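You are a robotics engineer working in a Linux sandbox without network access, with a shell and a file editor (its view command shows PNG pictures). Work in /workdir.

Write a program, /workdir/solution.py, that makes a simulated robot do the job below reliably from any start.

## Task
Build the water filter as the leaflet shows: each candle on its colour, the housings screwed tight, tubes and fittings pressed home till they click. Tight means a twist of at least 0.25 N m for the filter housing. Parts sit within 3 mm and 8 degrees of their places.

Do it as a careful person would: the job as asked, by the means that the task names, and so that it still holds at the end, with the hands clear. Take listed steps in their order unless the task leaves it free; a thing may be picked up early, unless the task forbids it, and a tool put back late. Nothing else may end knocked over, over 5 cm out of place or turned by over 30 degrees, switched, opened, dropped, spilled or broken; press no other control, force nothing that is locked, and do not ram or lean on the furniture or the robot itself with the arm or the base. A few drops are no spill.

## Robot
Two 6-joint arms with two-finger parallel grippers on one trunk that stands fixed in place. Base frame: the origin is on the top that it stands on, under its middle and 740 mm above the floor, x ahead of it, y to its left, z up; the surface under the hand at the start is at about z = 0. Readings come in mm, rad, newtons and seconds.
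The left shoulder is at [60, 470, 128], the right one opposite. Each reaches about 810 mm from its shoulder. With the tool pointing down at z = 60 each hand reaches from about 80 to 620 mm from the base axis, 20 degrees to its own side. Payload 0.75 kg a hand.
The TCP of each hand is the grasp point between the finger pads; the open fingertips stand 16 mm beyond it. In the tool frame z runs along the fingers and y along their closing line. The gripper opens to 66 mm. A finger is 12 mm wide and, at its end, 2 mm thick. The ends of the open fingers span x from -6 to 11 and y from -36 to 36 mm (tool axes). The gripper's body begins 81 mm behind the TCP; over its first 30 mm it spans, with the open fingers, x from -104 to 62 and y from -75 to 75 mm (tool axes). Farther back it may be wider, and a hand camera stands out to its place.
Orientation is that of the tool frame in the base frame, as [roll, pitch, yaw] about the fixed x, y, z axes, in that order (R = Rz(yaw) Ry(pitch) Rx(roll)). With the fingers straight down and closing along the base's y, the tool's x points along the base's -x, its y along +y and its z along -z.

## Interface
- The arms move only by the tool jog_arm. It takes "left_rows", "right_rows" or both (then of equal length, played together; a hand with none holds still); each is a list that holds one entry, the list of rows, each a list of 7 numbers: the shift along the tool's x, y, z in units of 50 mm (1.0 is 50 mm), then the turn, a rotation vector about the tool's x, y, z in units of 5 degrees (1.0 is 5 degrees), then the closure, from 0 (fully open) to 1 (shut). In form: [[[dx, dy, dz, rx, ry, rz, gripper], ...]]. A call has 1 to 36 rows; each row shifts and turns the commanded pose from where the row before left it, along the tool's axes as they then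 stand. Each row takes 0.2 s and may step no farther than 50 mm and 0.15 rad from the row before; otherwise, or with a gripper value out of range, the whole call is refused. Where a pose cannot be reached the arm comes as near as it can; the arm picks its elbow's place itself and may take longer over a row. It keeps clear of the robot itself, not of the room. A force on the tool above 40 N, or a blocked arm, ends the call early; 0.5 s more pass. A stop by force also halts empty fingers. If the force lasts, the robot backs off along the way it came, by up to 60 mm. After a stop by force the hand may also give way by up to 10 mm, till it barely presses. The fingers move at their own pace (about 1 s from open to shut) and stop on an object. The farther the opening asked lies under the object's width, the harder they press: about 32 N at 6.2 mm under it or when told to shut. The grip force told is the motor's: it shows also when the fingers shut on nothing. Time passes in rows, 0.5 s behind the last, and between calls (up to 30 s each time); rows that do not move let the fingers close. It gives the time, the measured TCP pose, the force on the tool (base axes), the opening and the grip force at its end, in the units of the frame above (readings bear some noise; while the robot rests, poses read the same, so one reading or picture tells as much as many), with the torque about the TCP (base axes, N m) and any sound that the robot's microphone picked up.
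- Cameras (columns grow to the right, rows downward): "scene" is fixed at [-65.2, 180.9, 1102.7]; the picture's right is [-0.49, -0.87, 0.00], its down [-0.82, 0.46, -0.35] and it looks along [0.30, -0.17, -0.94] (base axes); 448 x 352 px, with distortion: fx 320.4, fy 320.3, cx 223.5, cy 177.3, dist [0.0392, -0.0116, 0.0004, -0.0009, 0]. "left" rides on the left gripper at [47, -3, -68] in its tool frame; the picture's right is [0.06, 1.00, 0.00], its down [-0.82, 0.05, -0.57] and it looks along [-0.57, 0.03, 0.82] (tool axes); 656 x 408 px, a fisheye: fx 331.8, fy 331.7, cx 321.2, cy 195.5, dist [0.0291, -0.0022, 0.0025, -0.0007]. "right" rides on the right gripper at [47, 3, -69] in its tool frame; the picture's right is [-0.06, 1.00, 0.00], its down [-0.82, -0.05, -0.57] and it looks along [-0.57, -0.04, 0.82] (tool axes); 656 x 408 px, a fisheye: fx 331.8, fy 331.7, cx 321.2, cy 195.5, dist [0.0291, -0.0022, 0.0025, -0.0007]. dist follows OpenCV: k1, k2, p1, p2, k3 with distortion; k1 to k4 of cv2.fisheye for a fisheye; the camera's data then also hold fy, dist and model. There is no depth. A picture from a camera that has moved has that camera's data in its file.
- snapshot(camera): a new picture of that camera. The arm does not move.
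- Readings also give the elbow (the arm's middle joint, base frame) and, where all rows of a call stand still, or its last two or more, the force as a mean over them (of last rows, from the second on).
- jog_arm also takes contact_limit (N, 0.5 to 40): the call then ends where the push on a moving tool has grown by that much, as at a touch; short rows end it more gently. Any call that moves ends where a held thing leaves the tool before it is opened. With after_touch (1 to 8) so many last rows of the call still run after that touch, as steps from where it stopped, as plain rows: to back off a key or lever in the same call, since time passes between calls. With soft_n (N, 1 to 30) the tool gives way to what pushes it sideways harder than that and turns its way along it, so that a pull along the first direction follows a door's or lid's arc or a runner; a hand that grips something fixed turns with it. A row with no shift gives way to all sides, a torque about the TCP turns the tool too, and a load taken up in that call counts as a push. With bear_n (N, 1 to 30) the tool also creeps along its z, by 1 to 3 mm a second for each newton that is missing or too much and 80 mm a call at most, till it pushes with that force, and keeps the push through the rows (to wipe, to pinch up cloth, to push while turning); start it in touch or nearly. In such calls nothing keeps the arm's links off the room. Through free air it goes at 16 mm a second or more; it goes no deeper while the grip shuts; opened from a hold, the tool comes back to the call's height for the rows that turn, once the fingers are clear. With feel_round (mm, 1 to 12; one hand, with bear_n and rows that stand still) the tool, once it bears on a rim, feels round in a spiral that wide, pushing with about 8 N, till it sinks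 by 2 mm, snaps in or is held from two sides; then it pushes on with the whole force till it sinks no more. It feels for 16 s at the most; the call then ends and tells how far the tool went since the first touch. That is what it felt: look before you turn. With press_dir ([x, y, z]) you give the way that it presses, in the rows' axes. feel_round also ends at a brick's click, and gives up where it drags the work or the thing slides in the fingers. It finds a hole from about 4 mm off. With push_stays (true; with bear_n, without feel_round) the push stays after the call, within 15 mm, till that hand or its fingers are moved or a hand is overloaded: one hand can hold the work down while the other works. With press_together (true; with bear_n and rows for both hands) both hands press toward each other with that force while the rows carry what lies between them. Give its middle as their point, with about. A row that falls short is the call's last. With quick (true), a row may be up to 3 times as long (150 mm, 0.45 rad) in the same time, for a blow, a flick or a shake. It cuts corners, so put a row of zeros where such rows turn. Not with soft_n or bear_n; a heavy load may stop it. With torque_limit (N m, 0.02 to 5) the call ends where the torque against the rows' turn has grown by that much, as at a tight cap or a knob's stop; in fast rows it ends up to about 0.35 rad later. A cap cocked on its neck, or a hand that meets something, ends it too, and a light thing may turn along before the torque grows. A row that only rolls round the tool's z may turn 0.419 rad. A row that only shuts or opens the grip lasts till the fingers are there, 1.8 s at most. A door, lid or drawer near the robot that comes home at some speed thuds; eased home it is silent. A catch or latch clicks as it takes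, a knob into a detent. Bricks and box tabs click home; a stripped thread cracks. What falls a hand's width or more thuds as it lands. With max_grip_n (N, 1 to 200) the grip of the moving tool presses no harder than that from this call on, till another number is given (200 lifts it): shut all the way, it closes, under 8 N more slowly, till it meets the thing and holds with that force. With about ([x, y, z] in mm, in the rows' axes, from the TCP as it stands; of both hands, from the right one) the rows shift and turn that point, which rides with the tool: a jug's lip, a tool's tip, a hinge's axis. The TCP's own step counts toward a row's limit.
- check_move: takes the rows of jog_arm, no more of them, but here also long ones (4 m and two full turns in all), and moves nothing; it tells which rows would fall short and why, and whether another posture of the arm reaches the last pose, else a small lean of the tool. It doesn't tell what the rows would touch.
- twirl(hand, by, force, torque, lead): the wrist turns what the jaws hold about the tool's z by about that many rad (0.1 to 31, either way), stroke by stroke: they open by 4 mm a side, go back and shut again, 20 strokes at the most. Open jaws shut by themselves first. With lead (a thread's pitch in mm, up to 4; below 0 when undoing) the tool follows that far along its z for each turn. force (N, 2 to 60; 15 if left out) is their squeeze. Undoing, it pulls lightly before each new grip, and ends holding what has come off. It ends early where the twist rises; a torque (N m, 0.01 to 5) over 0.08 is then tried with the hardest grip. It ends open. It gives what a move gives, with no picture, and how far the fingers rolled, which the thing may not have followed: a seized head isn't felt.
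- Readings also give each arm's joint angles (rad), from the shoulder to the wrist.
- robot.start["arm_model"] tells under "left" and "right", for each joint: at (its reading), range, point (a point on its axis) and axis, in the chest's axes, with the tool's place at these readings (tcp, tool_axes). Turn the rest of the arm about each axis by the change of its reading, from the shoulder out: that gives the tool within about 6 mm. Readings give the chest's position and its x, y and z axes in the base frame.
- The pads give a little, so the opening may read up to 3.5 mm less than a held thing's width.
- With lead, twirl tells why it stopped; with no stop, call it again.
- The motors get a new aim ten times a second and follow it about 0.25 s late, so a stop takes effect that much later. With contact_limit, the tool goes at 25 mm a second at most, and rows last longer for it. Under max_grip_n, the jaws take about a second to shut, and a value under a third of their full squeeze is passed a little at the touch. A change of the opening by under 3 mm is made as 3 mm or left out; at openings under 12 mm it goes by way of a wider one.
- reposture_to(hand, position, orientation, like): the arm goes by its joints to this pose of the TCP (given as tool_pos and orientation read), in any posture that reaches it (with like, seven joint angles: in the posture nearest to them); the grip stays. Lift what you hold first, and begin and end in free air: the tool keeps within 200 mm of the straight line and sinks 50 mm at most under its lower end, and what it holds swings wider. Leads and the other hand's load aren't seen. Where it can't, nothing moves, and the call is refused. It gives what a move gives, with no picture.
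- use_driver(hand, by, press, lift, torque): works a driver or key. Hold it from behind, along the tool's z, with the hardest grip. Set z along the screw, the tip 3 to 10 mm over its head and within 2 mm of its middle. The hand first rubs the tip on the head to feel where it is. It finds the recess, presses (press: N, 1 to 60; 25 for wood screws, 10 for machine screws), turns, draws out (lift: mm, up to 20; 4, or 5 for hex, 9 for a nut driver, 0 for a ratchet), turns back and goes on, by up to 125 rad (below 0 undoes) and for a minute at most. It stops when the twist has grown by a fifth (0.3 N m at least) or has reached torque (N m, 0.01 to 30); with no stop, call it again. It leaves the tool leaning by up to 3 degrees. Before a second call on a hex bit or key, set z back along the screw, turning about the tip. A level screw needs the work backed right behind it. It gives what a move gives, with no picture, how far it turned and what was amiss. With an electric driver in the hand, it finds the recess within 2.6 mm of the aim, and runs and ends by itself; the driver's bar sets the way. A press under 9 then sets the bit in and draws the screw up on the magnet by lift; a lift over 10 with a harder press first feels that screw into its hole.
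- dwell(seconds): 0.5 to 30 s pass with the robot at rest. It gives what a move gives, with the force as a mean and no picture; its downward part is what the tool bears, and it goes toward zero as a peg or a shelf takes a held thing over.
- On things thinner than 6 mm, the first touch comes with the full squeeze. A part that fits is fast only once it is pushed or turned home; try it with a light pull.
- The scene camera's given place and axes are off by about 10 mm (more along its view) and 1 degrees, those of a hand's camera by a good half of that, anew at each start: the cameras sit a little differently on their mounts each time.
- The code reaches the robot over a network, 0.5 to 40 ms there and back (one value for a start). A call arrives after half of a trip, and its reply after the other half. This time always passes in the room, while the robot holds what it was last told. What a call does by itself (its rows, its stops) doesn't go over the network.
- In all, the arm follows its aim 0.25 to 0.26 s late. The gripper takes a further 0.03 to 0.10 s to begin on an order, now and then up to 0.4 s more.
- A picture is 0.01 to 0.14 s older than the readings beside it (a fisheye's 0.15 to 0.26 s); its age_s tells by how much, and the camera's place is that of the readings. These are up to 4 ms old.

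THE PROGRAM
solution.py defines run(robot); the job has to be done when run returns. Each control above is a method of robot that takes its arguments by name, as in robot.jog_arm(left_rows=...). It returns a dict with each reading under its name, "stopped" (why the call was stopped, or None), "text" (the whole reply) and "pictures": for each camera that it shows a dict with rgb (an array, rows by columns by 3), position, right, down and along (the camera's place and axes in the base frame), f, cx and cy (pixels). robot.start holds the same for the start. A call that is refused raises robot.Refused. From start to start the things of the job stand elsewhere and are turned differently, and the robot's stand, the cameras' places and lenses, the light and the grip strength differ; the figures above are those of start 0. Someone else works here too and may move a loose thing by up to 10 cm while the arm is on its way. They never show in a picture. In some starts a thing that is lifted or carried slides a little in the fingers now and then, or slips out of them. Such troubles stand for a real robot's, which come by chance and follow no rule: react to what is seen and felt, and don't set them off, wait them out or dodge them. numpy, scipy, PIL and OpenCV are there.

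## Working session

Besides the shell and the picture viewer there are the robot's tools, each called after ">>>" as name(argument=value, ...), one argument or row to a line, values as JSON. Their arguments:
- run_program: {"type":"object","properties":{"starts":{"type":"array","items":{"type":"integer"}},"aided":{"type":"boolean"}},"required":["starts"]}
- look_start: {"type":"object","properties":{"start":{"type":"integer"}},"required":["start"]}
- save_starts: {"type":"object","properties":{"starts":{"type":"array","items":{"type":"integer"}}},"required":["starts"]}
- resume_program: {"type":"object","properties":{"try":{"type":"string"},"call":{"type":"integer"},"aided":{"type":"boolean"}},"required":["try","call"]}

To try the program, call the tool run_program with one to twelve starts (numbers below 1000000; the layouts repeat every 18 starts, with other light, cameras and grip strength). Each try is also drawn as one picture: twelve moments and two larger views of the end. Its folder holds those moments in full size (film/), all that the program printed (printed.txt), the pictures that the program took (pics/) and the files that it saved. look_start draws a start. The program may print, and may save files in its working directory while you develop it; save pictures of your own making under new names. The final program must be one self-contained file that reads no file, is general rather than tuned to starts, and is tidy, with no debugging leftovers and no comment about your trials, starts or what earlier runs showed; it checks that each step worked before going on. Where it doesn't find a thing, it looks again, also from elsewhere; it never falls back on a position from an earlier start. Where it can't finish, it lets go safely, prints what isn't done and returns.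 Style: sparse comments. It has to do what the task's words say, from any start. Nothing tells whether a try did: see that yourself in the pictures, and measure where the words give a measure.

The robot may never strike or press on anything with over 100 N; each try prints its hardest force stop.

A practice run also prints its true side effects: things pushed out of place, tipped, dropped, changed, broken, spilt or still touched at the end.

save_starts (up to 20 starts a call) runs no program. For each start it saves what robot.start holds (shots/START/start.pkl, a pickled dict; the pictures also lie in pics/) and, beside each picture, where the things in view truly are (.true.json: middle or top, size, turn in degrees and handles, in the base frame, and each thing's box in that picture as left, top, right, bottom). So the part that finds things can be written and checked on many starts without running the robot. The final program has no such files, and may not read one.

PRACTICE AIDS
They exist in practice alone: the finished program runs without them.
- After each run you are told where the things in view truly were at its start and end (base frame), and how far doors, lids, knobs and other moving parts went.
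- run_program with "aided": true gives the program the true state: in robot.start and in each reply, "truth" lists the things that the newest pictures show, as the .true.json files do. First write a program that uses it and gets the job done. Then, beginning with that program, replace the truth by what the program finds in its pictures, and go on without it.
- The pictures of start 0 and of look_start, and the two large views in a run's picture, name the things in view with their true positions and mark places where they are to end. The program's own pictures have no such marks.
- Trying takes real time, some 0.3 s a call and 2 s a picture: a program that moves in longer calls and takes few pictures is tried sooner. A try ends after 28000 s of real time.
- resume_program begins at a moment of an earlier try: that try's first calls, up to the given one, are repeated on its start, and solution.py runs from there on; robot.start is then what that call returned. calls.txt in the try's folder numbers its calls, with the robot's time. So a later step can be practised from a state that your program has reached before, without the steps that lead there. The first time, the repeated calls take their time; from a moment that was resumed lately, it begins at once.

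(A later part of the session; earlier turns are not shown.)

```bash
cd /workdir && cat src/c_arm.py && cat src/e_room.py
```

```text
# ---------------------------------------------------------------- the arms

JOINTS = [0, 1, 3, 4, 5, 6]
DOWN = pose(np.diag([-1., 1., -1.]))
OPEN = 66.
PLAY = np.array([5., 8., 8., 4., 2., 5.]) / 1000


def hand_at(p, yaw=0., lean=0., bank=0.):
    """Fingers down; lean swings them ahead about their closing line, bank swings them sideways."""
    return upright(p, yaw) @ turn('x', bank) @ turn('y', -lean) @ DOWN


class Arm:
    def __init__(self, robot, side):
        self.robot, self.side = robot, side
        start = robot.start
        model = start['arm_model'][side]
        self.axes = unit(np.array(model['axis'], float)[JOINTS])
        self.points = np.array(model['point'], float)[JOINTS] + start['chest position']
        self.zero = np.array(model['at'])[JOINTS]
        self.limits = np.array(model['range'])[JOINTS]
        self.home = pose(Rotation.from_matrix(np.array(model['tool_axes']).T).as_matrix(),
                         np.add(model['tcp'], start['chest position']))
        self.offsets, self.base, self.slack = np.zeros(6), np.zeros(3), np.zeros(6)
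        self.heard = ''
        self.read(start)
        self.closure = 1 - min(self.width / OPEN, 1.)
        shot = start['pictures'][side]
        axes = Rotation.from_matrix(np.array([shot['right'], shot['down'], shot['along']]).T).as_matrix()
        self.mount = inv(self.tool) @ pose(axes, shot['position'])

    def links(self, q):
        T, axes, points = np.eye(4), [], []
        for axis, point, angle in zip(self.axes, self.points, q - self.zero):
            axes.append(T[:3, :3] @ axis)
            points.append(apply(T, point))
            R = rot(axis * angle)
            T = T @ pose(R, point - R @ point)
        return T @ self.home, np.array(axes), np.array(points)

    def chain(self, q):
        T, axes, points = self.links(q)
        return T, np.c_[np.cross(axes, T[:3, 3] - points), axes].T

    def bones(self, q):
        """The crook of the upper arm, and points along the forearm."""
        _, axes, points = self.links(q)
        crook = points[1] + .98 * rot(-.2 * axes[1]) @ (points[2] - points[1])
        return np.r_[[crook], np.linspace(points[2], points[4], 5)]

    def solve(self, T, q):
        for _ in range(40):
            now, J = self.chain(q)
            miss = np.r_[T[:3, 3] - now[:3, 3], 200 * rotvec(T[:3, :3] @ now[:3, :3].T)]
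            if np.abs(miss).max() < .005:
                return q
            J[3:] *= 200
            step = np.linalg.solve(J.T @ J + 4 * np.eye(6), J.T @ miss)
            q = q + step * min(1., .5 / np.abs(step).max())
        return None

    def true_pose(self, q):
        return pose(p=self.base) @ self.chain(q + self.offsets)[0]

    def joints_for(self, T):
        """Joint readings that put the fingers at T, elbow up and wrist unflipped; None if there are none."""
        T = pose(p=-self.base) @ T
        wrist = T[:3, 3] - 200 * T[:3, 2] - self.points[1]
        heading = np.arctan2(wrist[1], wrist[0])
        sign = self.axes[0, 2]
        twist = (heading - np.arctan2(-T[0, 1], T[1, 1]) + np.pi) % (2 * np.pi) - np.pi
        q = self.solve(T, np.array([sign * heading, 0, 1.6, 0, 1.4, sign * twist]))
        if q is None:
            return None
        q = q - self.offsets
        inside = (q > self.limits[:, 0] + .04).all() and (q < self.limits[:, 1] - .04).all()
        return q if inside else None

    def read(self, reply):
        self.reply = reply
        told = pose(Rotation.from_euler('xyz', reply[self.side + '_orientation']).as_matrix(), reply[self.side + '_tool_pos'])
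        coarse = np.array(reply[self.side + '_joint angles'])[JOINTS]
        q = self.solve(told, coarse)
        self.q = coarse if q is None or np.abs(q - coarse).max() > .01 else q
        self.width = reply[self.side + '_gripper_width']
        self.force, self.torque = np.array(reply[self.side + '_force']), np.array(reply[self.side + '_torque'])
        self.heard += reply.get('heard') or ''

    @property
    def tool(self):
        return self.true_pose(self.q)

    def jog(self, rows, **options):
        for k in range(0, len(rows), 36):
            self.read(self.robot.jog_arm(**{self.side + '_rows': [rows[k:k + 36]]}, **options))
            if self.reply['stopped']:
                break
        return self.reply

    def still(self, n):
        return [[0., 0., 0., 0., 0., 0., self.closure]] * n

    def rows(self, A, B, stride):
        way, spin = B[:3, 3] - A[:3, 3], rotvec(A[:3, :3].T @ B[:3, :3])
        n = max(1, int(np.ceil(max(np.linalg.norm(way) / stride, np.linalg.norm(spin) / .14))))
        return [[*map(float, (A[:3, :3] @ rot(spin * k / n)).T @ way / n / 50), *map(float, np.degrees(spin) / n / 5), self.closure]
                for k in range(n)]

    def drive(self, goals, stride, wait=0, **options):
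        """Runs through joint goals in straight lines, taking up the play that friction leaves in each joint."""
        before, aim = self.q, self.chain(self.q + self.slack)[0]
        q, slack, rows = self.q, self.slack, []
        for goal in goals:
            (A, _), (B, J) = self.chain(q), self.chain(goal)
            ending = np.linalg.lstsq(J, np.r_[B[:3, 3] - A[:3, 3], rotvec(B[:3, :3] @ A[:3, :3].T)], rcond=None)[0]
            moves = np.abs(ending) > 4e-4
            slack = np.where(moves, np.sign(ending) * np.maximum(PLAY, np.sign(ending) * slack), slack)
            target = self.chain(goal + slack)[0]
            rows += self.rows(aim, target, stride)
            q, aim = goal, target
        self.jog(rows + self.still(wait), **options)
        ran = np.abs(self.q - before) > .002
        left = np.clip(q + slack - self.q, -1.6 * PLAY, 1.6 * PLAY)
        self.slack = np.where(ran & moves, np.sign(ending) * PLAY, left)
        if self.reply['stopped']:
            self.slack = np.zeros(6)
        return self.reply['stopped']

    def move(self, *path, stride=40., wait=0, **options):
        goals = [self.joints_for(T) for T in path]
        if any(goal is None for goal in goals):
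            raise Trouble('a pose is out of reach')
        return self.drive(goals, stride, wait, **options)

    def reach(self, T, **options):
        if self.move(T, **options):
            raise Trouble('the %s arm was stopped' % self.side)

    def push(self, rows, **options):
        self.jog(self.still(rows), **options)
        self.slack = np.zeros(6)

    def settle(self, T, tip=(0, 0, 15), within=.5, height=1., tries=8):
        """Brings a point of the tool to where pose T puts it; small errors are left to the finer wrist joints."""
        tip = np.asarray(tip, float)
        for _ in range(tries):
            now = self.tool
            miss = np.r_[apply(T, tip) - apply(now, tip), rotvec(T[:3, :3] @ now[:3, :3].T)]
            if np.hypot(*miss[:2]) < within and abs(miss[2]) < height and np.linalg.norm(miss[3:]) < .015:
                return True
            J = self.chain(self.q + self.offsets)[1]
            J[:3] += np.cross(J[3:].T, now[:3, :3] @ tip).T
            weight = np.array([1, 1, .6 * within / height, 30, 30, 30])
            J, miss = J * weight[:, None], miss * weight
            best = None
            for used in ([3, 4], [3, 4, 5], [0, 3, 4, 5], [1, 3, 4, 5], [2, 3, 4, 5], [1, 2, 3, 4, 5], [0, 1, 2, 3, 4, 5]):
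                step = np.zeros(6)
                step[used] = np.linalg.lstsq(J[:, used], miss, rcond=None)[0]
                cost = np.sum((J @ step - miss) ** 2) + np.sum((J[:, used] * .0008) ** 2)
                if best is None or cost < best[0]:
                    best = cost, step
            if self.drive([self.q + best[1]], 10.):
                return False
        return False

    def grip(self, width, **options):
        self.closure = float(np.clip(1 - width / OPEN, 0, 1))
        self.jog(self.still(2), **options)
        return self.width

    def look(self, masked=True):
        self.jog(self.still(1))
        picture = Picture(self.robot.snapshot(camera=self.side)['pictures'][self.side], self.tool, self.mount, self.width)
        picture.q = self.q
        if masked:
            picture.mask_fingers()
        return picture


# ---------------------------------------------------------------- the work place

def posts_at(T, posts):
    posts = np.array(posts, float)
    feet, tops = apply(T, posts[:, [0, 1, 3]]), apply(T, posts[:, [0, 1, 4]])
    return np.c_[(feet + tops)[:, :2] / 2, posts[:, 2], np.sort([feet[:, 2], tops[:, 2]], 0).T]


class Part:
    def __init__(self, name):
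        self.name, self.sort, self.kind = name, name.split()[-1], KINDS[name]
        self.T, self.hold, self.fitted = None, None, False

    def posts(self, T=None):
        return posts_at(self.T if T is None else T, self.kind.posts)

    def points(self):
        return np.concatenate([circle([x, y, z], r, 8 if r > 10 else 3, None).points for x, y, r, *ends in self.kind.posts for z in ends])


def block(xs, ys, zs):
    return np.array(np.meshgrid(*(np.linspace(a, b, int(abs(b - a) / 22) + 2) for a, b in (xs, ys, zs)))).reshape(3, -1).T


BODY = np.concatenate([block((-20, 20), (-77, 77), (-75, -105)), block((-38, 30), (-17, 17), (-87, -135)),
                       block((45, 62), (-10, 10), (-68, -97)), block((-30, 30), (-30, 30), (-160, -225))[::2],
                       apply(shift(-98, 0, -95) @ turn('y', 27), block((0, 40), (-26, 26), (0, -34)))])


def hand_points(width):
    points = []
    for z in (15, 5, -8, -22, -38, -55, -72):
        back, front = np.interp(z, (-72, -55, 15), (-20, -28, -1.2)), np.interp(z, (-72, -55, -38, 15), (20, 30, 20, 8.7))
        faces = np.interp(z, (-55, 15), (6.5, 0)), np.interp(z, (-55, -38, 15), (28, 25, 2))
        points += [(x, side * (width / 2 + y), z) for x in np.linspace(back, front, 3) for y in faces for side in (-1, 1)]
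    return np.r_[points, BODY]


class Room:
    """What is known of the things on the table."""

    def __init__(self, arms):
        self.parts = [Part(name) for name, kind in KINDS.items() for _ in range(kind.count)]
        self.fixed = [(0, 0, 55, 0, 100), (0, 0, 28, 0, 600)] + [(*arm.points[0, :2], 60, 0, 150) for arm in arms]
        self.wall = self.leaflet = self.head = None
        self.rack_yaw = self.tray_yaw = 0.

    def posts(self, without=None):
        others = [part.posts() for part in self.parts if part.T is not None and part.hold is None and part is not without]
        return np.concatenate([self.fixed, posts_at(self.head, HEAD_POSTS), *others])

    def screens(self, without=None):
        """The fitted parts, as posts that hide what lies behind them."""
        return [post + [0, 0, 1, 0, 0] for part in self.parts if part.fitted and part.name != 'ring' and part is not without for post in part.posts()]

    def gaps(self, points, posts):
        across = np.hypot(points[:, :1] - posts[:, 0], points[:, 1:2] - posts[:, 1]) - posts[:, 2]
        over = np.maximum(posts[:, 3] - points[:, 2:], points[:, 2:] - posts[:, 4])
        gaps = (np.hypot(across.clip(0), over.clip(0)) + np.maximum(across, over).clip(None, 0)).min(1)
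        if self.wall is not None:
            gaps = np.minimum(gaps, 4 - apply(inv(self.wall), points)[:, 0])
        if self.leaflet is not None:
            x, y, z = apply(inv(self.leaflet[0] @ turn('y', 26)), points).T
            gaps = np.minimum(gaps, np.max([-x, np.abs(y) - self.leaflet[1], z - 295], 0))
        return gaps

    def spare(self, T, hand, posts):
        """The least room that the hand has at T, less a margin that grows toward the wrist."""
        points = apply(T, hand)
        gaps = np.minimum(self.gaps(points, posts), np.where(hand[:, 2] < -45, points[:, 2] - 35, np.inf))
        return (gaps - np.interp(hand[:, 2], (-90, 15), (8, 1.5))).min()

    def elbow_room(self, arm, q):
        return self.gaps(arm.bones(q), np.array(self.fixed[:2])).min() - 45

    def update(self, picture):
        """Takes over the places of the loose parts that a picture shows, and returns these parts."""
        picture, sightings, seen = picture.behind(self.screens()), [], []
        loose = [part for part in self.parts if not part.fitted and part.hold is None and part.kind.mark]
        for name in {part.name for part in loose}:
            for T in candidates(picture, KINDS[name]):
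                for flip in (0, 180) if name == 'elbow' else (0,):
                    found = refine(picture, KINDS[name], T @ shift(y=flip / 12) @ turn('z', flip), reaches=(6, 3, 2))
                    whole = sum(len(edge.points) for edge in KINDS[name].model(apply(inv(found.T), picture.camera[:3, 3])))
                    if found.hits > .55 * whole and np.linalg.norm(found.T[:2, 3] - picture.camera[:2, 3]) < 340:
                        sightings.append((found.hits / whole, name, found.T))
        sightings.sort(key=lambda s: -s[0])
        sightings = [s for k, s in enumerate(sightings) if all(apart(s[2], t[2]) > (44 if s[1] == t[1] == 'tube' else 24) for t in sightings[:k])]
        for limit in (30, 140, np.inf):
            for sighting in list(sightings):
                distances = {part: 150 if part.T is None else apart(part.T, sighting[2]) for part in loose
                             if part.name == sighting[1] and part not in seen}
                part = min(distances, key=distances.get, default=None)
                if part and distances[part] < min(limit, 151):
                    part.T = sighting[2]
                    seen.append(part)
                    sightings = [s for s in sightings if s is not sighting]
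        rings = [part.T for part in seen if part.name == 'ring']
        if len(rings) > 1:
            self.rack_yaw = np.degrees(np.arctan2(*(rings[0] - rings[1])[1::-1, 3]))
        for T in rings:
            T[:] = upright(T[:3, 3], self.rack_yaw)
        return seen + self.read_tray(picture, seen)

    def read_tray(self, picture, seen):
        """The gauge and the elbow tell how their tray is turned, and where in it the spout stands."""
        gauge, elbow, spout = (next(part for part in self.parts if part.name == name) for name in ('gauge', 'elbow', 'spout'))
        if gauge in seen and elbow in seen and abs(apart(gauge.T, elbow.T) - 60.4) < 6:
            self.tray_yaw = np.degrees(np.arctan2(*(elbow.T - gauge.T)[1::-1, 3])) + 53.4
        if gauge not in seen:
            return []
        gauge.T = upright(gauge.T[:3, 3], self.tray_yaw)
        if spout.fitted or spout.hold is not None:
            return []
        guess = gauge.T @ shift(84, -49.3, 0) @ turn('x', -3)
        found = refine(picture, spout.kind, guess, spread((2, 2, .5), (1, 1, 3)))
        if found.hits > 45 and found.hits > .5 * found.tried:
            spout.T = found.T
            return [spout]
        if spout.T is None:
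            spout.T = guess
        return []


def apart(A, B):
    return np.linalg.norm(A[:2, 3] - B[:2, 3])


def strain(room, arm, T):
    """How awkward a pose is for an arm."""
    stretch = np.linalg.norm(T[:3, 3] - 200 * T[:3, 2] - arm.points[1])
    q = arm.joints_for(T) if stretch < 592 else None
    if q is None or room.elbow_room(arm, q) < 0:
        return np.inf
    cramped = 170 - np.linalg.norm((T[:3, 3] - 200 * T[:3, 2] - arm.points[1])[:2])
    return (max(stretch - 500, 0) / 30) ** 2 + (max(cramped, 0) / 30) ** 2 + (q[5] / 1.2) ** 2 + q[3] ** 2 + (max(.7 - abs(q[4]), 0) / .1) ** 2


def cost(room, arm, poses, hand, posts, bound=np.inf):
    total = 0.
    for T in poses:
        spare = room.spare(T, hand, posts)
        total += ((max(14 - spare, 0) / 6) ** 2 + 30 * max(-spare, 0)) / len(poses)
    for T in poses:
        total += strain(room, arm, T) / len(poses) if total < bound else 0
    return total


def raised(arm, T, level):
    """T brought up to a level, and toward the shoulder if it has to be."""
    T = shift(z=max(level - T[2, 3], 0)) @ T
    inward = unit((arm.points[1] - T[:3, 3] + 200 * T[:3, 2]) * [1, 1, 0])
    for _ in range(20):
        if np.linalg.norm(T[:3, 3] - 200 * T[:3, 2] - arm.points[1]) > 594:
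            T = pose(p=5 * inward) @ T
    return T


def travel(room, arm, goal, part=None):
    """Goes up, over and down to a pose, on the lowest way that is clear for the hand and what it holds."""
    posts, hand, start, ways = room.posts(part), hand_points(max(arm.width, OPEN * (1 - arm.closure))), arm.tool, []
    for level in range(60, 361, 30):
        A, B = raised(arm, start, level), raised(arm, goal, level)
        corners = [arm.q, arm.joints_for(A), arm.joints_for(B), arm.joints_for(goal)]
        if any(q is None for q in corners):
            continue
        steps = int(np.abs(corners[2] - corners[1]).max() / .07 + apart(A, B) / 60) + 2
        swing = list(np.linspace(corners[1], corners[2], steps))
        straight = [arm.joints_for(pose(arm.true_pose(q)[:3, :3], p)) for q, p in zip(swing, np.linspace(A[:3, 3], B[:3, 3], steps))]
        for over in (swing, straight):
            if any(q is None for q in over) or np.abs(np.diff(over, axis=0)).max() > .25:
                continue
            way = [*np.linspace(*corners[:2], 4)[1:-1], *over, *np.linspace(*corners[2:], 4)[1:-1]]
            spare = min(room.elbow_room(arm, q) for q in way)
            for T in map(arm.true_pose, way):
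                wanted = min(apart(T, start), apart(T, goal), 40) * .4
                spare = min(spare, room.spare(T, hand, posts) - wanted)
                load = apply(T @ part.hold, part.points()) if part else apply(T, hand[:12])
                if wanted > 2:
                    spare = min(spare, room.gaps(load, posts).min() - wanted, load[:, 2].min() - 100 - wanted)
            ways.append((spare, [*over[:-1:2], *corners[2:]]))
            if spare >= 0:
                break
        if ways and ways[-1][0] >= 0:
            break
    spare, way = max(ways, key=lambda w: round(w[0]), default=(-np.inf, None))
    if spare < -12:
        raise Trouble('there is no clear way for the %s arm' % arm.side)
    if arm.drive([q for q, before in zip(way, [arm.q] + way) if np.abs(q - before).max() > 1e-4] or way[-1:], 40., wait=1):
        raise Trouble('the %s arm met something on its way' % arm.side)


def vantage(room, arm, spot):
    """A good pose from which to look down on a spot."""
    hand, posts, best = hand_points(OPEN), room.posts(), (np.inf, None)
    for lean in (0, 15, 30, -15):
        for yaw in range(-180, 180, 20):
            T = hand_at([*spot[:2], 0], yaw, lean)
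            sight = T[:3, :3] @ [-.33, 0, 1]
            T[:3, 3] += sight * 275 / sight[2] - T[:3, :3] @ arm.mount[:3, 3]
            score = (lean / 15) ** 2 + cost(room, arm, [T], hand, posts, best[0])
            if score < best[0]:
                best = score, T
    return best[1] if best[0] < 60 else None
```

```bash
cd /workdir && cat src/a_vision.py
```

```text
"""Builds the three-stage water filter in the order of its leaflet."""
from collections import namedtuple
from copy import copy
from itertools import product

import cv2
import numpy as np
from scipy.optimize import least_squares
from scipy.spatial.transform import Rotation

UP = np.array([0., 0., 1.])


class Trouble(Exception):
    pass


# ---------------------------------------------------------------- geometry

def pose(R=None, p=None):
    T = np.eye(4)
    if R is not None:
        T[:3, :3] = R
    if p is not None:
        T[:3, 3] = p
    return T


def shift(x=0., y=0., z=0.):
    return pose(p=[x, y, z])


def rot(v):
    return cv2.Rodrigues(np.asarray(v, float))[0]


def turn(axis, degrees):
    return pose(rot(np.eye(3)['xyz'.index(axis)] * np.radians(degrees)))


def inv(T):
    return pose(T[:3, :3].T, -T[:3, :3].T @ T[:3, 3])


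def rotvec(R):
    return Rotation.from_matrix(R).as_rotvec()


def from_vec(x):
    return pose(rot(x[3:]), x[:3])


def to_vec(T):
    return np.r_[T[:3, 3], rotvec(T[:3, :3])]


def apply(T, points):
    return np.asarray(points, float) @ T[:3, :3].T + T[:3, 3]


def unit(v):
    return v / (np.linalg.norm(v, axis=-1, keepdims=True) + 1e-12)


def yaw_of(T):
    return np.degrees(np.arctan2(T[1, 0] - T[0, 1], T[0, 0] + T[1, 1]))


def tilt_of(T):
    return np.degrees(np.arccos(np.clip(T[2, 2], -1, 1)))


def upright(p, yaw=0.):
    return pose(p=p) @ turn('z', yaw)


def spread(mm, degrees):
    return np.r_[np.broadcast_to(mm, 3), np.radians(np.broadcast_to(degrees, 3))].astype(float)


def ramp(x, a, b):
    return np.clip((x - a) / (b - a), 0, 1)


# ---------------------------------------------------------------- pictures

def tint(colours, name):
    """How well white-balanced colours match a named material, from 0 to 1."""
    if name is None:
        return np.ones(colours.shape[:-1], np.float32)
    flat = np.maximum(colours, 1e-3).astype(np.float32).reshape(-1, 1, 3)
    h, s, v = np.moveaxis(cv2.cvtColor(flat, cv2.COLOR_RGB2HSV).reshape(colours.shape), -1, 0)
    hue, sat, val = TINTS[name]
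    fit = 1. if hue is None else ramp(np.abs((h - hue[0] + 180) % 360 - 180), hue[1] + hue[2], hue[1])
    for x, edges in ((s, sat), (v, val)):
        for none, full in edges:
            fit = fit * ramp(x, none, full)
    return fit


TINTS = {
    'blue': ((218, 18, 8), [(.25, .5)], [(.12, .2)]),
    'green': ((135, 25, 8), [(.2, .4)], [(.08, .15)]),
    'teal': ((180, 16, 8), [(.25, .45)], [(.08, .15)]),
    'cream': ((42, 10, 8), [(.08, .17), (.48, .38)], [(.35, .5)]),
    'yellow': ((45, 8, 5), [(.55, .7)], [(.25, .4)]),
    'orange': ((19, 6, 4), [(.62, .74)], [(.15, .28)]),
    'glass': ((215, 25, 15), [(.02, .1), (.55, .45)], [(.3, .42)]),
    'red': ((2, 10, 8), [(.35, .55)], [(.2, .32)]),
    'wood': ((27, 8, 8), [(.25, .4)], [(.12, .2)]),
    'black': (None, [(.4, .25)], [(.42, .3)]),
    'dark': (None, [], [(.4, .28)]),
    'grey': (None, [(.25, .14)], [(.3, .42)]),
    'white': (None, [(.2, .1)], [(.45, .65)]),
}

Edge = namedtuple('Edge', 'points tangents outward inner outer')
Fit = namedtuple('Fit', 'T hits tried')


def line(a, b, outward, n, inner, outer=None):
    a, b = np.array(a, float), np.array(b, float)
    points = a + np.linspace(0, 1, n)[:, None] * (b - a)
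    return Edge(points, np.tile(unit(b - a), (n, 1)), np.tile(np.array(outward, float), (n, 1)), inner, outer)


def circle(centre, radius, n, inner, outer=None, hole=False):
    a = np.arange(n) * 2 * np.pi / n
    out = np.c_[np.cos(a), np.sin(a), 0 * a]
    return Edge(centre + radius * out, np.cross(UP, out), -out if hole else out, inner, outer)


def keep(edge, chosen):
    return Edge(*(field[chosen] for field in edge[:3]), *edge[3:])


def facing(edge, eye):
    return (edge.outward * unit(eye - edge.points)).sum(1)


def far(edge, eye, limit=.05):
    return keep(edge, facing(edge, eye) < limit)


def near(edge, eye, limit=.05):
    return keep(edge, facing(edge, eye) > limit)


def flanks(path, radius, eye, inner, outer=None):
    """The two outlines of a round bar that runs along path."""
    path = np.asarray(path, float)
    along = unit(np.gradient(path, axis=0))
    sight = eye - path
    across = sight - (sight * along).sum(1)[:, None] * along
    k = np.minimum(radius / np.linalg.norm(across, axis=1), 1)[:, None]
    clear = (np.linalg.norm(across, axis=1) > .25 * np.linalg.norm(sight, axis=1)) & (k[:, 0] < .95)
    edges = []
    for side in (-1, 1):
        out = k * unit(across) + side * np.sqrt(1 - k * k) * unit(np.cross(along, across))
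        edges.append(keep(Edge(path + radius * out, along, out, inner, outer), clear))
    return edges


def post(z0, z1, n, x=0., y=0.):
    return np.c_[np.full(n, x), np.full(n, y), np.linspace(z0, z1, n)]


def bend(y, z, radius, first, last, n=8):
    a = np.radians(np.linspace(first, last, n))
    return np.c_[0 * a, y + radius * np.cos(a), z + radius * np.sin(a)]


def lathe(*profile):
    """Points on a round solid, from (radius, height) pairs."""
    return np.concatenate([circle([0, 0, z], radius, 60, None).points for radius, z in profile])


def outline(points, eye, n, inner, outer=None):
    """The outline of a convex solid."""
    middle = points.mean(0)
    ahead = unit(middle - eye)
    right = unit(np.cross(ahead, np.eye(3)[np.abs(ahead).argmin()]))
    flat = (points - eye) @ np.c_[right, np.cross(ahead, right)] / ((points - eye) @ ahead)[:, None]
    hull = cv2.convexHull(1000 * flat.astype(np.float32), returnPoints=False)[:, 0]
    hull = np.r_[hull, hull[0]]
    run = np.r_[0, np.linalg.norm(np.diff(flat[hull], axis=0), axis=1).cumsum()]
    share, k = np.modf(np.interp((np.arange(n) + .5) / n * run[-1], run, np.arange(len(run))))
    a, b = points[hull[k.astype(int)]], points[hull[k.astype(int) + 1]]
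    spots = a + share[:, None] * (b - a)
    out = unit(np.cross(b - a, spots - eye))
    return Edge(spots, unit(b - a), out * np.sign((out * (spots - middle)).sum(1))[:, None], inner, outer)


def placed(model, T):
    back, R = inv(T), T[:3, :3].T
    return lambda eye: [Edge(apply(T, e.points), e.tangents @ R, e.outward @ R, *e[3:]) for e in model(apply(back, eye))]


def finger_model(width):
    def model(eye):
        edges = []
        for s in (-1, 1):
            y = width / 2
            front, back = np.array([8.66, s * (y - .24), 14.76]), np.array([-1.18, s * (y - .24), 14.76])
            root, rim, ridge = np.array([-21.17, s * (y + 5.36), -40]), front + [0, s * 1.97, 0], [15.54, s * (y + 17), -20]
            edges += [line(.85 * front + .15 * back, .15 * front + .85 * back, [0, -s, 1], 12, 'dark'),
                      line(.95 * back + .05 * root, root, [-1, -s, 0], 30, 'dark'),
                      line(.95 * rim + .05 * np.array(ridge), ridge, [1, s, 1], 30, 'dark')]
        return edges
    return model


class Picture:
    """A hand camera's picture, with the camera's place in the room and in the tool."""

    def __init__(self, data, tool, mount, width):
        self.data, self.tool, self.mount, self.width = data, tool, mount, width
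        rgb = data['rgb'].astype(np.float32)
        smooth = cv2.GaussianBlur(rgb, (0, 0), 1.5)
        low = smooth.min(2)
        white = np.median(smooth[low >= np.percentile(low, 96)], 0)
        white = np.clip(white / white[1], [.9, 1, .84], [1.14, 1, 1.04]) * np.clip(white[1], 165, 240)
        self.img = cv2.GaussianBlur(rgb / white.astype(np.float32), (0, 0), .7)
        self.free = np.ones(low.shape, np.uint8)
        self.free[:4], self.free[-4:], self.free[:, :4], self.free[:, -4:] = 0, 0, 0, 0
        self.screens = []

    @property
    def camera(self):
        return self.tool @ self.mount

    def behind(self, posts):
        """The same picture, without what these posts hide."""
        picture = copy(self)
        picture.screens = posts
        return picture

    def mask_fingers(self):
        for s in (-1, 1):
            y = self.width / 2
            corners = np.array([(9.5, y - 1, 15.3), (-1.8, y - 1, 15.3), (-34, y + 8, -75), (-34, y + 90, -75), (30, y + 60, -68),
                                (24, y + 45, -38), (19, y + 21, -24), (9.5, y + 2.3, 15.3)]) * [1, s, 1]
            outline = np.concatenate([np.linspace(a, b, 12) for a, b in zip(corners, np.roll(corners, -1, 0))])
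            cv2.fillPoly(self.free, [self.project(apply(inv(self.mount), outline)).round().astype(np.int32)], 0)

    def project(self, P):
        d = self.data
        r = np.hypot(P[..., 0], P[..., 1]) + 1e-9
        angle = np.arctan2(r, P[..., 2])
        k = angle * np.polyval([*d['dist'][::-1], 1], np.minimum(angle, 1.6) ** 2) / r
        return np.stack([d['f'] * P[..., 0] * k + d['cx'], d['fy'] * P[..., 1] * k + d['cy']], -1)

    def on_level(self, uv, z):
        """Where the sight lines through these pixels meet the level z."""
        d = self.data
        xy = (np.asarray(uv, float) - [d['cx'], d['cy']]) / [d['f'], d['fy']]
        angle = bent = np.linalg.norm(xy, axis=-1, keepdims=True) + 1e-9
        for _ in range(6):
            angle = bent / np.polyval([*d['dist'][::-1], 1], angle ** 2)
        C = self.camera
        ray = np.concatenate([np.sin(angle) * xy / bent, np.cos(angle)], -1) @ C[:3, :3].T
        return C[:3, 3] + ray * (z - C[2, 3]) / np.minimum(ray[..., 2:], -1e-3)

    def sample(self, uv):
        grid = uv.reshape(len(uv), -1, 2).astype(np.float32)
        return cv2.remap(self.img, grid, None, cv2.INTER_CUBIC, borderMode=cv2.BORDER_REPLICATE).reshape(*uv.shape[:-1], 3)

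    def shows(self, Pc):
        """Which points, given in the camera's frame, are neither masked nor behind a known post."""
        uv = self.project(Pc)
        h, w = self.free.shape
        ok = (self.free[np.clip(uv[:, 1], 0, h - 1).astype(int), np.clip(uv[:, 0], 0, w - 1).astype(int)] > 0) & (Pc[:, 2] > 15)
        if len(self.screens):
            C, (x, y, radius, z0, z1) = self.camera, np.transpose(self.screens)
            dx, dy, dz = (C[:3, :3] @ Pc.T + 1e-9)[..., None]
            x, y = x - C[0, 3], y - C[1, 3]
            t0, t1 = np.sort([(z0 - C[2, 3]) / dz, (z1 - C[2, 3]) / dz], 0).clip(0, 1)
            t = np.clip((dx * x + dy * y) / (dx * dx + dy * dy), t0, t1)
            ok &= ((t1 <= t0) | (np.hypot(t * dx - x, t * dy - y) > radius)).all(1)
        return ok

    def blobs(self, name, least=25):
        """The pixels of each patch of a material."""
        mask = ((tint(self.img, name) > .5) & (self.free > 0)).astype(np.uint8)
        count, labels, stats, _ = cv2.connectedComponentsWithStats(mask)
        return [np.argwhere(labels == i)[:, ::-1] for i in range(1, count) if stats[i, 4] >= least]

    def plan_view(self, z):
        """The picture as seen from above on the level z, 2 mm a pixel: colours, validity and each pixel's place."""
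        C = self.camera
        span = 2 * np.arange(-int(.75 * (C[2, 3] - z)) - 20, int(.75 * (C[2, 3] - z)) + 21)
        spots = np.stack([*np.meshgrid(C[0, 3] + span, C[1, 3] + span), np.full((len(span),) * 2, z)], -1)
        local = apply(inv(C), spots)
        return self.sample(self.project(local)), self.shows(local.reshape(-1, 3)).reshape(len(span), -1), spots

    def trace(self, T, edge, reach):
        """Looks across an edge, placed by T in the camera's frame, for where it really is."""
        edge = keep(edge, self.shows(apply(T, edge.points)))
        if not len(edge.points):
            return np.zeros((0, 3)), np.zeros((0, 2)), np.zeros((0, 2)), 0
        uv = self.project(apply(T, edge.points))
        along = unit(self.project(apply(T, edge.points + .3 * edge.tangents)) - uv)
        normal = along[:, ::-1] * [-1, 1]
        outward = self.project(apply(T, edge.points + .3 * edge.outward)) - uv
        normal *= np.where((normal * outward).sum(1) < 0, -1, 1)[:, None]
        gap = 4
        steps = np.arange(-int(2 * reach) - gap - 1, int(2 * reach) + gap + 2) * .5
        grid = uv[:, None] + steps[None, :, None] * normal[:, None]
        colours = sum(self.sample(grid + k * along[:, None]) for k in (-1, 0, 1)) / 3
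        slope = np.linalg.norm(colours[:, 2:] - colours[:, :-2], axis=2)[:, gap - 1:1 - gap]
        inside = tint(colours, edge.inner)
        match = inside[:, :-2 * gap] * tint(colours, edge.outer)[:, 2 * gap:]
        if edge.inner:
            match = match * (1 - inside[:, 2 * gap:])
        steps = steps[gap:-gap]
        peak = (slope[:, 1:-1] >= slope[:, 2:]) & (slope[:, 1:-1] > slope[:, :-2])
        score = peak * match[:, 1:-1] * np.sqrt(slope[:, 1:-1]) * (1 - .4 * (steps[1:-1] / reach) ** 2)
        i, j = np.arange(len(uv)), score.argmax(1) + 1
        before, top, after = slope[i, j - 1], slope[i, j], slope[i, j + 1]
        offset = steps[j] + .25 * (before - after) / np.minimum(before - 2 * top + after, -1e-6)
        ok = (score[i, j - 1] > 0) & (match[i, j] > .25) & (top > .025)
        return edge.points[ok], (uv + offset[:, None] * normal)[ok], normal[ok], len(uv)


def fit(views, T0, sigma, reaches=(12, 6, 3, 2), start=None):
    """Fits a pose near T0 to the edges of views: (picture, camera pose, model) each."""
    x = np.zeros(6) if start is None else to_vec(inv(T0) @ start)
    for reach in reaches:
        found, tried = [], 0
        for picture, camera, model in views:
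            T = inv(camera) @ T0 @ from_vec(x)
            traces = [picture.trace(T, edge, reach) for edge in model(inv(T)[:3, 3])]
            found.append((picture, inv(camera) @ T0, *(np.concatenate([t[k] for t in traces]) for k in range(3))))
            tried += sum(t[3] for t in traces)

        def misses(x):
            D = from_vec(x)
            return np.concatenate([((p.project(apply(T @ D, P)) - uv) * n).sum(1) for p, T, P, uv, n in found])

        for scale in (reach / 2, reach / 3, reach / 4, reach / 4):
            r = misses(x)
            J = np.array([(misses(x + 1e-5 * e) - r) * 1e5 for e in np.eye(6)]).T
            w = 1 / (1 + (r / scale) ** 2) / max(1., reach / 4) ** 2
            x = x - np.linalg.solve(J.T @ (J * w[:, None]) + np.diag(sigma ** -2.), J.T @ (w * r) + x / sigma ** 2)
    return Fit(T0 @ from_vec(x), int((np.abs(misses(x)) < 1).sum()), tried)
```

```bash
cd /workdir && cat src/b_kit.py src/d_calib.py
```

```text
# ---------------------------------------------------------------- the kit

PLATE, DISC, COLLET = 30., 44., 47.8
NEAR_ROW = -66.9
BOSSES = {'cream': 90., 'black': 0., 'green': -90.}
COLLETS = [(NEAR_ROW, y, 'blue') for y in (70, 20, -20, -70)] + [(NEAR_ROW, 120, 'black'), (0, 147.9, 'orange')]
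HEAD_POSTS = ([(0, y, 23.5, PLATE, DISC) for y in BOSSES.values()] + [(0, y, 6, DISC, 56) for y in BOSSES.values()] +
              [(x, y, 8, PLATE, COLLET) for x, y, _ in COLLETS] + [(0, -147.9, 8, PLATE, COLLET), (NEAR_ROW, -120, 3, PLATE, 46)])


def head_model(eye):
    edges = [circle([0, y, DISC], 19.9, 48, colour, 'grey') for colour, y in BOSSES.items()]
    edges += [far(circle([x, y, COLLET], 7.88, 28, colour, 'grey'), eye, .1) for x, y, colour in COLLETS]
    edges.append(far(circle([0, -147.9, COLLET], 5.3, 20, 'grey', 'dark', hole=True), eye, .1))
    x0, x1, y, z = -89.9, 39.33, 169.65, DISC - 15.83
    sides = [([x0, -y + 6, z], [x0, y - 6, z], [-1, 0, 0], 60), ([x1, -y + 6, z], [x1, y - 6, z], [1, 0, 0], 60),
             ([x0 + 6, y, z], [x1 - 6, y, z], [0, 1, 0], 30), ([x0 + 6, -y, z], [x1 - 6, -y, z], [0, -1, 0], 30)]
    return edges + [far(line(*side, 'white', 'wood'), eye, 0) for side in sides]


def ring_model(eye):
    return flanks(circle([0, 0, 2], 26.2, 60, None).points, 2, eye, 'red')


def candle_model(colour):
    return lambda eye: [far(circle([0, 0, 75], 19.1, 60, 'white'), eye, 0), near(circle([0, 0, 70.2], 18.8, 60, None, colour), eye, .1),
                        circle([0, 0, 75], 6.3, 30, 'white', hole=True), *flanks(post(10, 66, 16), 18.5, eye, colour),
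                        near(circle([0, 0, 5], 18.5, 60, colour), eye, .08)]


def bung_model(eye):
    return [outline(lathe((12, 8.9), (12, 16), (11.6, 17)), eye, 70, 'yellow')]


def housing_model(eye):
    return [near(circle([0, 0, 0], 28.2, 90, 'blue'), eye, .02),
            outline(lathe((27.2, 14), (27.2, 88), (26, 92), (12, 100)), eye, 120, None)]


TUBE = np.r_[post(22, 37, 8, y=25), bend(15, 38, 10, 0, 90), np.linspace([0, 13, 48], [0, -13, 48], 12),
             bend(-15, 38, 10, 90, 180), post(37, 22, 8, y=-25)]


def tube_model(eye):
    return flanks(TUBE, 4.76, eye, 'blue')


def gauge_model(eye):
    return [circle([0, 0, 42], 18.3, 90, 'white', 'dark'), near(circle([0, 0, 26.7], 20, 60, None), eye, .05)]


def elbow_model(eye):
    barrel = apply(shift(z=33) @ turn('x', -90), lathe((7.5, 4), (7.5, 19.5), (6.5, 22)))
    return [outline(lathe((8, 21.6), (8, 39), (6.1, 41)), eye, 60, 'orange'), outline(barrel, eye, 60, 'orange')]


def knob_model(eye):
    return [far(circle([0, 0, 19.5], 13, 70, 'teal'), eye, 0), near(circle([0, 0, 0], 13, 40, None), eye, 0)]


SPOUT = np.r_[post(42, 134, 24), bend(24, 136, 24, 180, 90, 12), bend(46, 136, 24, 90, 0, 12), post(133, 122, 4, y=70)]


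def spout_model(eye):
    return flanks(SPOUT, 4.2, eye, None) + flanks(post(22, 34, 6), 7.5, eye, None)


def disc(outer, inner=0.):
    return lambda x, y: np.maximum(np.hypot(x, y) - outer, inner - np.hypot(x, y) if inner else -outer)


def bar(y0, y1, radius):
    return lambda x, y: np.hypot(x, y - np.clip(y, y0, y1)) - radius


def cloud(points, radius):
    return [(x, y, radius, z - radius, z + radius) for x, y, z in points]


# A part's frame lies at the middle of its foot. rest: that foot's height where the part is kept. mark: the material, the height
# and the shape of its top. posts: upright cylinders (x, y, radius, bottom, top) that it fills.
Kind = namedtuple('Kind', 'count model rest mark yaws posts')
KINDS = {
    'ring': Kind(3, ring_model, 16., ('red', 2, disc(28.5, 23.8)), [0], [(0, 0, 28, 0, 4)]),
    **{colour + ' candle': Kind(1, candle_model(colour), 0., ('white', 75, disc(18.5, 5.9)), [0], [(0, 0, 18.5, 0, 75)]) for colour in BOSSES},
    'bung': Kind(3, bung_model, 5., ('yellow', 14, disc(12.5)), [0], [(0, 0, 12, 0, 17)]),
    'housing': Kind(3, housing_model, 0., ('glass', 88, disc(27)), [0], [(0, 0, 28, 0, 100)]),
    'tube': Kind(2, tube_model, 5., ('blue', 48, bar(-22, 22, 5)), range(-90, 90, 15), cloud(TUBE[::3], 5)),
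    'gauge': Kind(1, gauge_model, 5., ('white', 42, disc(18.3)), [0], [(0, 0, 20, 0, 42)]),
    'elbow': Kind(1, elbow_model, 4., ('orange', 33, bar(0, 15, 8)), range(-180, 180, 30), [(0, 0, 8, 0, 41), (0, 15, 8, 25, 41)]),
    'knob': Kind(1, knob_model, 0., ('teal', 12, disc(14)), [0], [(0, 0, 13.5, 0, 20)]),
    'spout': Kind(1, spout_model, 4., None, [0], cloud(np.r_[post(5, 35, 4), SPOUT[::2]], 6)),
}


def candidates(picture, kind):
    """Poses at which the picture shows the top of such a part."""
    colour, height, shape = kind.mark
    colours, seen, spots = picture.plan_view(kind.rest + height)
    match = (tint(colours, colour) * seen).astype(np.float32)
    x, y = np.meshgrid(*[np.arange(-34., 35, 2)] * 2)
    scores = []
    for yaw in np.radians(kind.yaws):
        gap = shape(x * np.cos(yaw) + y * np.sin(yaw), y * np.cos(yaw) - x * np.sin(yaw))
        inside, beside = gap < 0, (gap > 1) & (gap < 6)
        beside = beside / np.maximum(np.hypot(x, y), 3) ** 2
        scores.append(cv2.filter2D(match, -1, inside / inside.sum() - beside / beside.sum()))
    best, which, found = np.max(scores, 0), np.argmax(scores, 0), []
    while best.max() > .38 and len(found) < 7:
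        peak = np.unravel_index(best.argmax(), best.shape)
        found.append(upright(spots[peak] - height * UP, kind.yaws[which[peak]]))
        best[np.linalg.norm(spots - spots[peak], axis=-1) < 30] = 0
    return found


def refine(picture, kind, T, sigma=spread((8, 8, 2), (.5, .5, 10)), reaches=(10, 6, 3, 2)):
    return fit([(picture, picture.camera, kind.model)], T, sigma, reaches)


def find_border(pictures, heading, beyond):
    """The nearest straight end of the wooden top toward a heading: a frame with x across it, and its seen length."""
    way, points = turn('z', heading)[:3, 0], []
    for picture in pictures:
        colours, seen, spots = picture.plan_view(0.)
        wood, pale = (seen & (tint(colours, name) > .4) for name in ('wood', 'grey'))
        step = -np.round(way[1::-1]).astype(int)
        ends = wood & ~np.roll(wood, step, (0, 1)) & np.roll(pale, 8 * step, (0, 1)) & (spots @ way > beyond)
        points.append(spots[ends])
    points, lines = np.concatenate(points), []
    for yaw in heading + np.arange(-25, 25.1, 1):
        x, y, _ = apply(turn('z', -yaw), points).T
        for level in np.unique(np.round(x / 4) * 4):
            along = np.unique(np.round(y[np.abs(x - level) < 4] / 4)) * 4
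            if len(along) > 35:
                lines.append((len(along) - .15 * level / np.cos(np.radians(yaw - heading)), yaw, level, along[1], along[-2]))
    if not lines:
        return None, 0
    _, yaw, level, first, last = max(lines)
    return turn('z', yaw) @ shift(level, (first + last) / 2), last - first


# ---------------------------------------------------------------- calibration

def find_head(picture):
    """The filter head, from its green and its cream seat."""
    spots = {colour: [picture.on_level(b.mean(0), DISC) for b in picture.blobs(colour, 120)] for colour in ('green', 'cream')}
    best = Fit(None, 0, 0)
    for green in spots['green']:
        for cream in spots['cream']:
            way = cream - green
            if abs(np.linalg.norm(way) - 180) < 25:
                guess = upright((green + cream) / 2 * [1, 1, 0], np.degrees(np.arctan2(-way[0], way[1])))
                found = fit([(picture, picture.camera, head_model)], guess, spread(20, 6), (20, 12, 6, 3, 2))
                if found.hits > best.hits:
                    best = found
    return best


def fit_mount(arm, pictures):
    """Where the camera really sits, from the outlines of the fingers."""
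    views = [(p, np.eye(4), finger_model(p.width)) for p in pictures]
    given = inv(arm.mount)
    tries = [fit(views, given, spread(8, .5), (24, 12, 6, 3, 2), start=shift(x, y) @ given)
             for x, y in ((0, 0), (6, 0), (-6, 0), (0, 6), (0, -6))]
    best = max(tries, key=lambda f: f.hits)
    if best.hits < .45 * best.tried:
        raise Trouble('the fingers are not seen clearly')
    arm.mount = inv(best.T)


def fit_joints(arm, sightings, head, head_known):
    """Joint offsets that make all sightings of the head agree; returns the head's pose."""
    loose, tight = spread(50, 10), spread(2, .5)
    sure = np.r_[np.radians([1 if head_known else .01, .6, .6, 2, 2, 3]), (2, 2, 3) if head_known else (.01, .01, 3)]

    def misses(x):
        arm.offsets, arm.base = x[:6], x[6:9]
        T = upright([*x[9:11], 0], x[11]) if not head_known else head
        out = [to_vec(inv(arm.true_pose(q) @ arm.mount) @ T @ inv(seen)) / spread(.5, .15) for q, seen in sightings]
        return np.r_[np.ravel(out), x[:9] / sure]

    x = least_squares(misses, np.r_[arm.offsets, arm.base, head[:2, 3], yaw_of(head)], loss='soft_l1', x_scale=[.01] * 6 + [1] * 6).x
    arm.offsets, arm.base = x[:6], x[6:9]
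    return head if head_known else upright([*x[9:11], 0], x[11])


SURVEYS = {
    'right': [((-25, -10, 200), 0, 0, 0), ((-70, -60, 150), 0, 20, 0), ((-10, -110, 160), 80, 0, 0), ((-10, 20, 150), 55, 25, 0),
              ((-30, 80, 160), -50, 0, 0), ((-50, 0, 160), 0, -10, -20)],
    'left': [((-20, 200, 230), -80, 10, 0), ((-50, 130, 205), -70, 28, 0), ((-70, 150, 205), -20, 10, -20), ((-10, 170, 205), -120, 10, 0),
             ((-10, 190, 205), -85, 0, 0)],
}


def calibrate(arm, head=None):
    """Looks at the head and the fingers from several sides to learn the camera's mount and the joints' offsets."""
    known = head is not None
    if not known:
        for spot in ((280, -170, 240), (280, -260, 240), (260, -80, 240), (210, -170, 260), (350, -170, 240)):
            arm.move(hand_at(spot), wait=1)
            found = find_head(arm.look(masked=False))
            if found.hits > 150:
                head = upright(found.T[:3, 3] * [1, 1, 0], yaw_of(found.T))
                break
        else:
            raise Trouble('the filter head is not found')
    pictures = []
    for k, (spot, *angles) in enumerate(SURVEYS[arm.side]):
        T = head @ hand_at(spot, *angles)
        while arm.joints_for(T) is None and np.linalg.norm(T[:3, 3] - arm.points[1]) > 400:
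            T = pose(p=10 * unit((arm.points[1] - T[:3, 3]) * [1, 1, 0])) @ T
        arm.closure = (0., .45, 0., .3, 0., .15)[k]
        arm.move(T, wait=2)
        pictures.append(arm.look(masked=False))
    fit_mount(arm, pictures)
    sightings = []
    for picture in pictures:
        picture.mount = arm.mount
        picture.mask_fingers()
    for _ in range(2):
        sightings = []
        for picture in pictures:
            picture.tool = arm.true_pose(picture.q)
            view = [(picture, picture.camera, head_model)]
            found = fit(view, head, spread(20, 6), (20, 12, 6, 3, 2))
            if found.hits < .6 * found.tried:
                found = max(found, find_head(picture), key=lambda f: f.hits)
            if found.hits > max(110, .5 * found.tried):
                sightings.append((picture.q, inv(picture.camera) @ found.T))
                head = fit_joints(arm, sightings, head, known)
        if len(sightings) == len(pictures):
            break
    if len(sightings) < 3:
        raise Trouble('the %s arm could not be calibrated' % arm.side)
    return head
```

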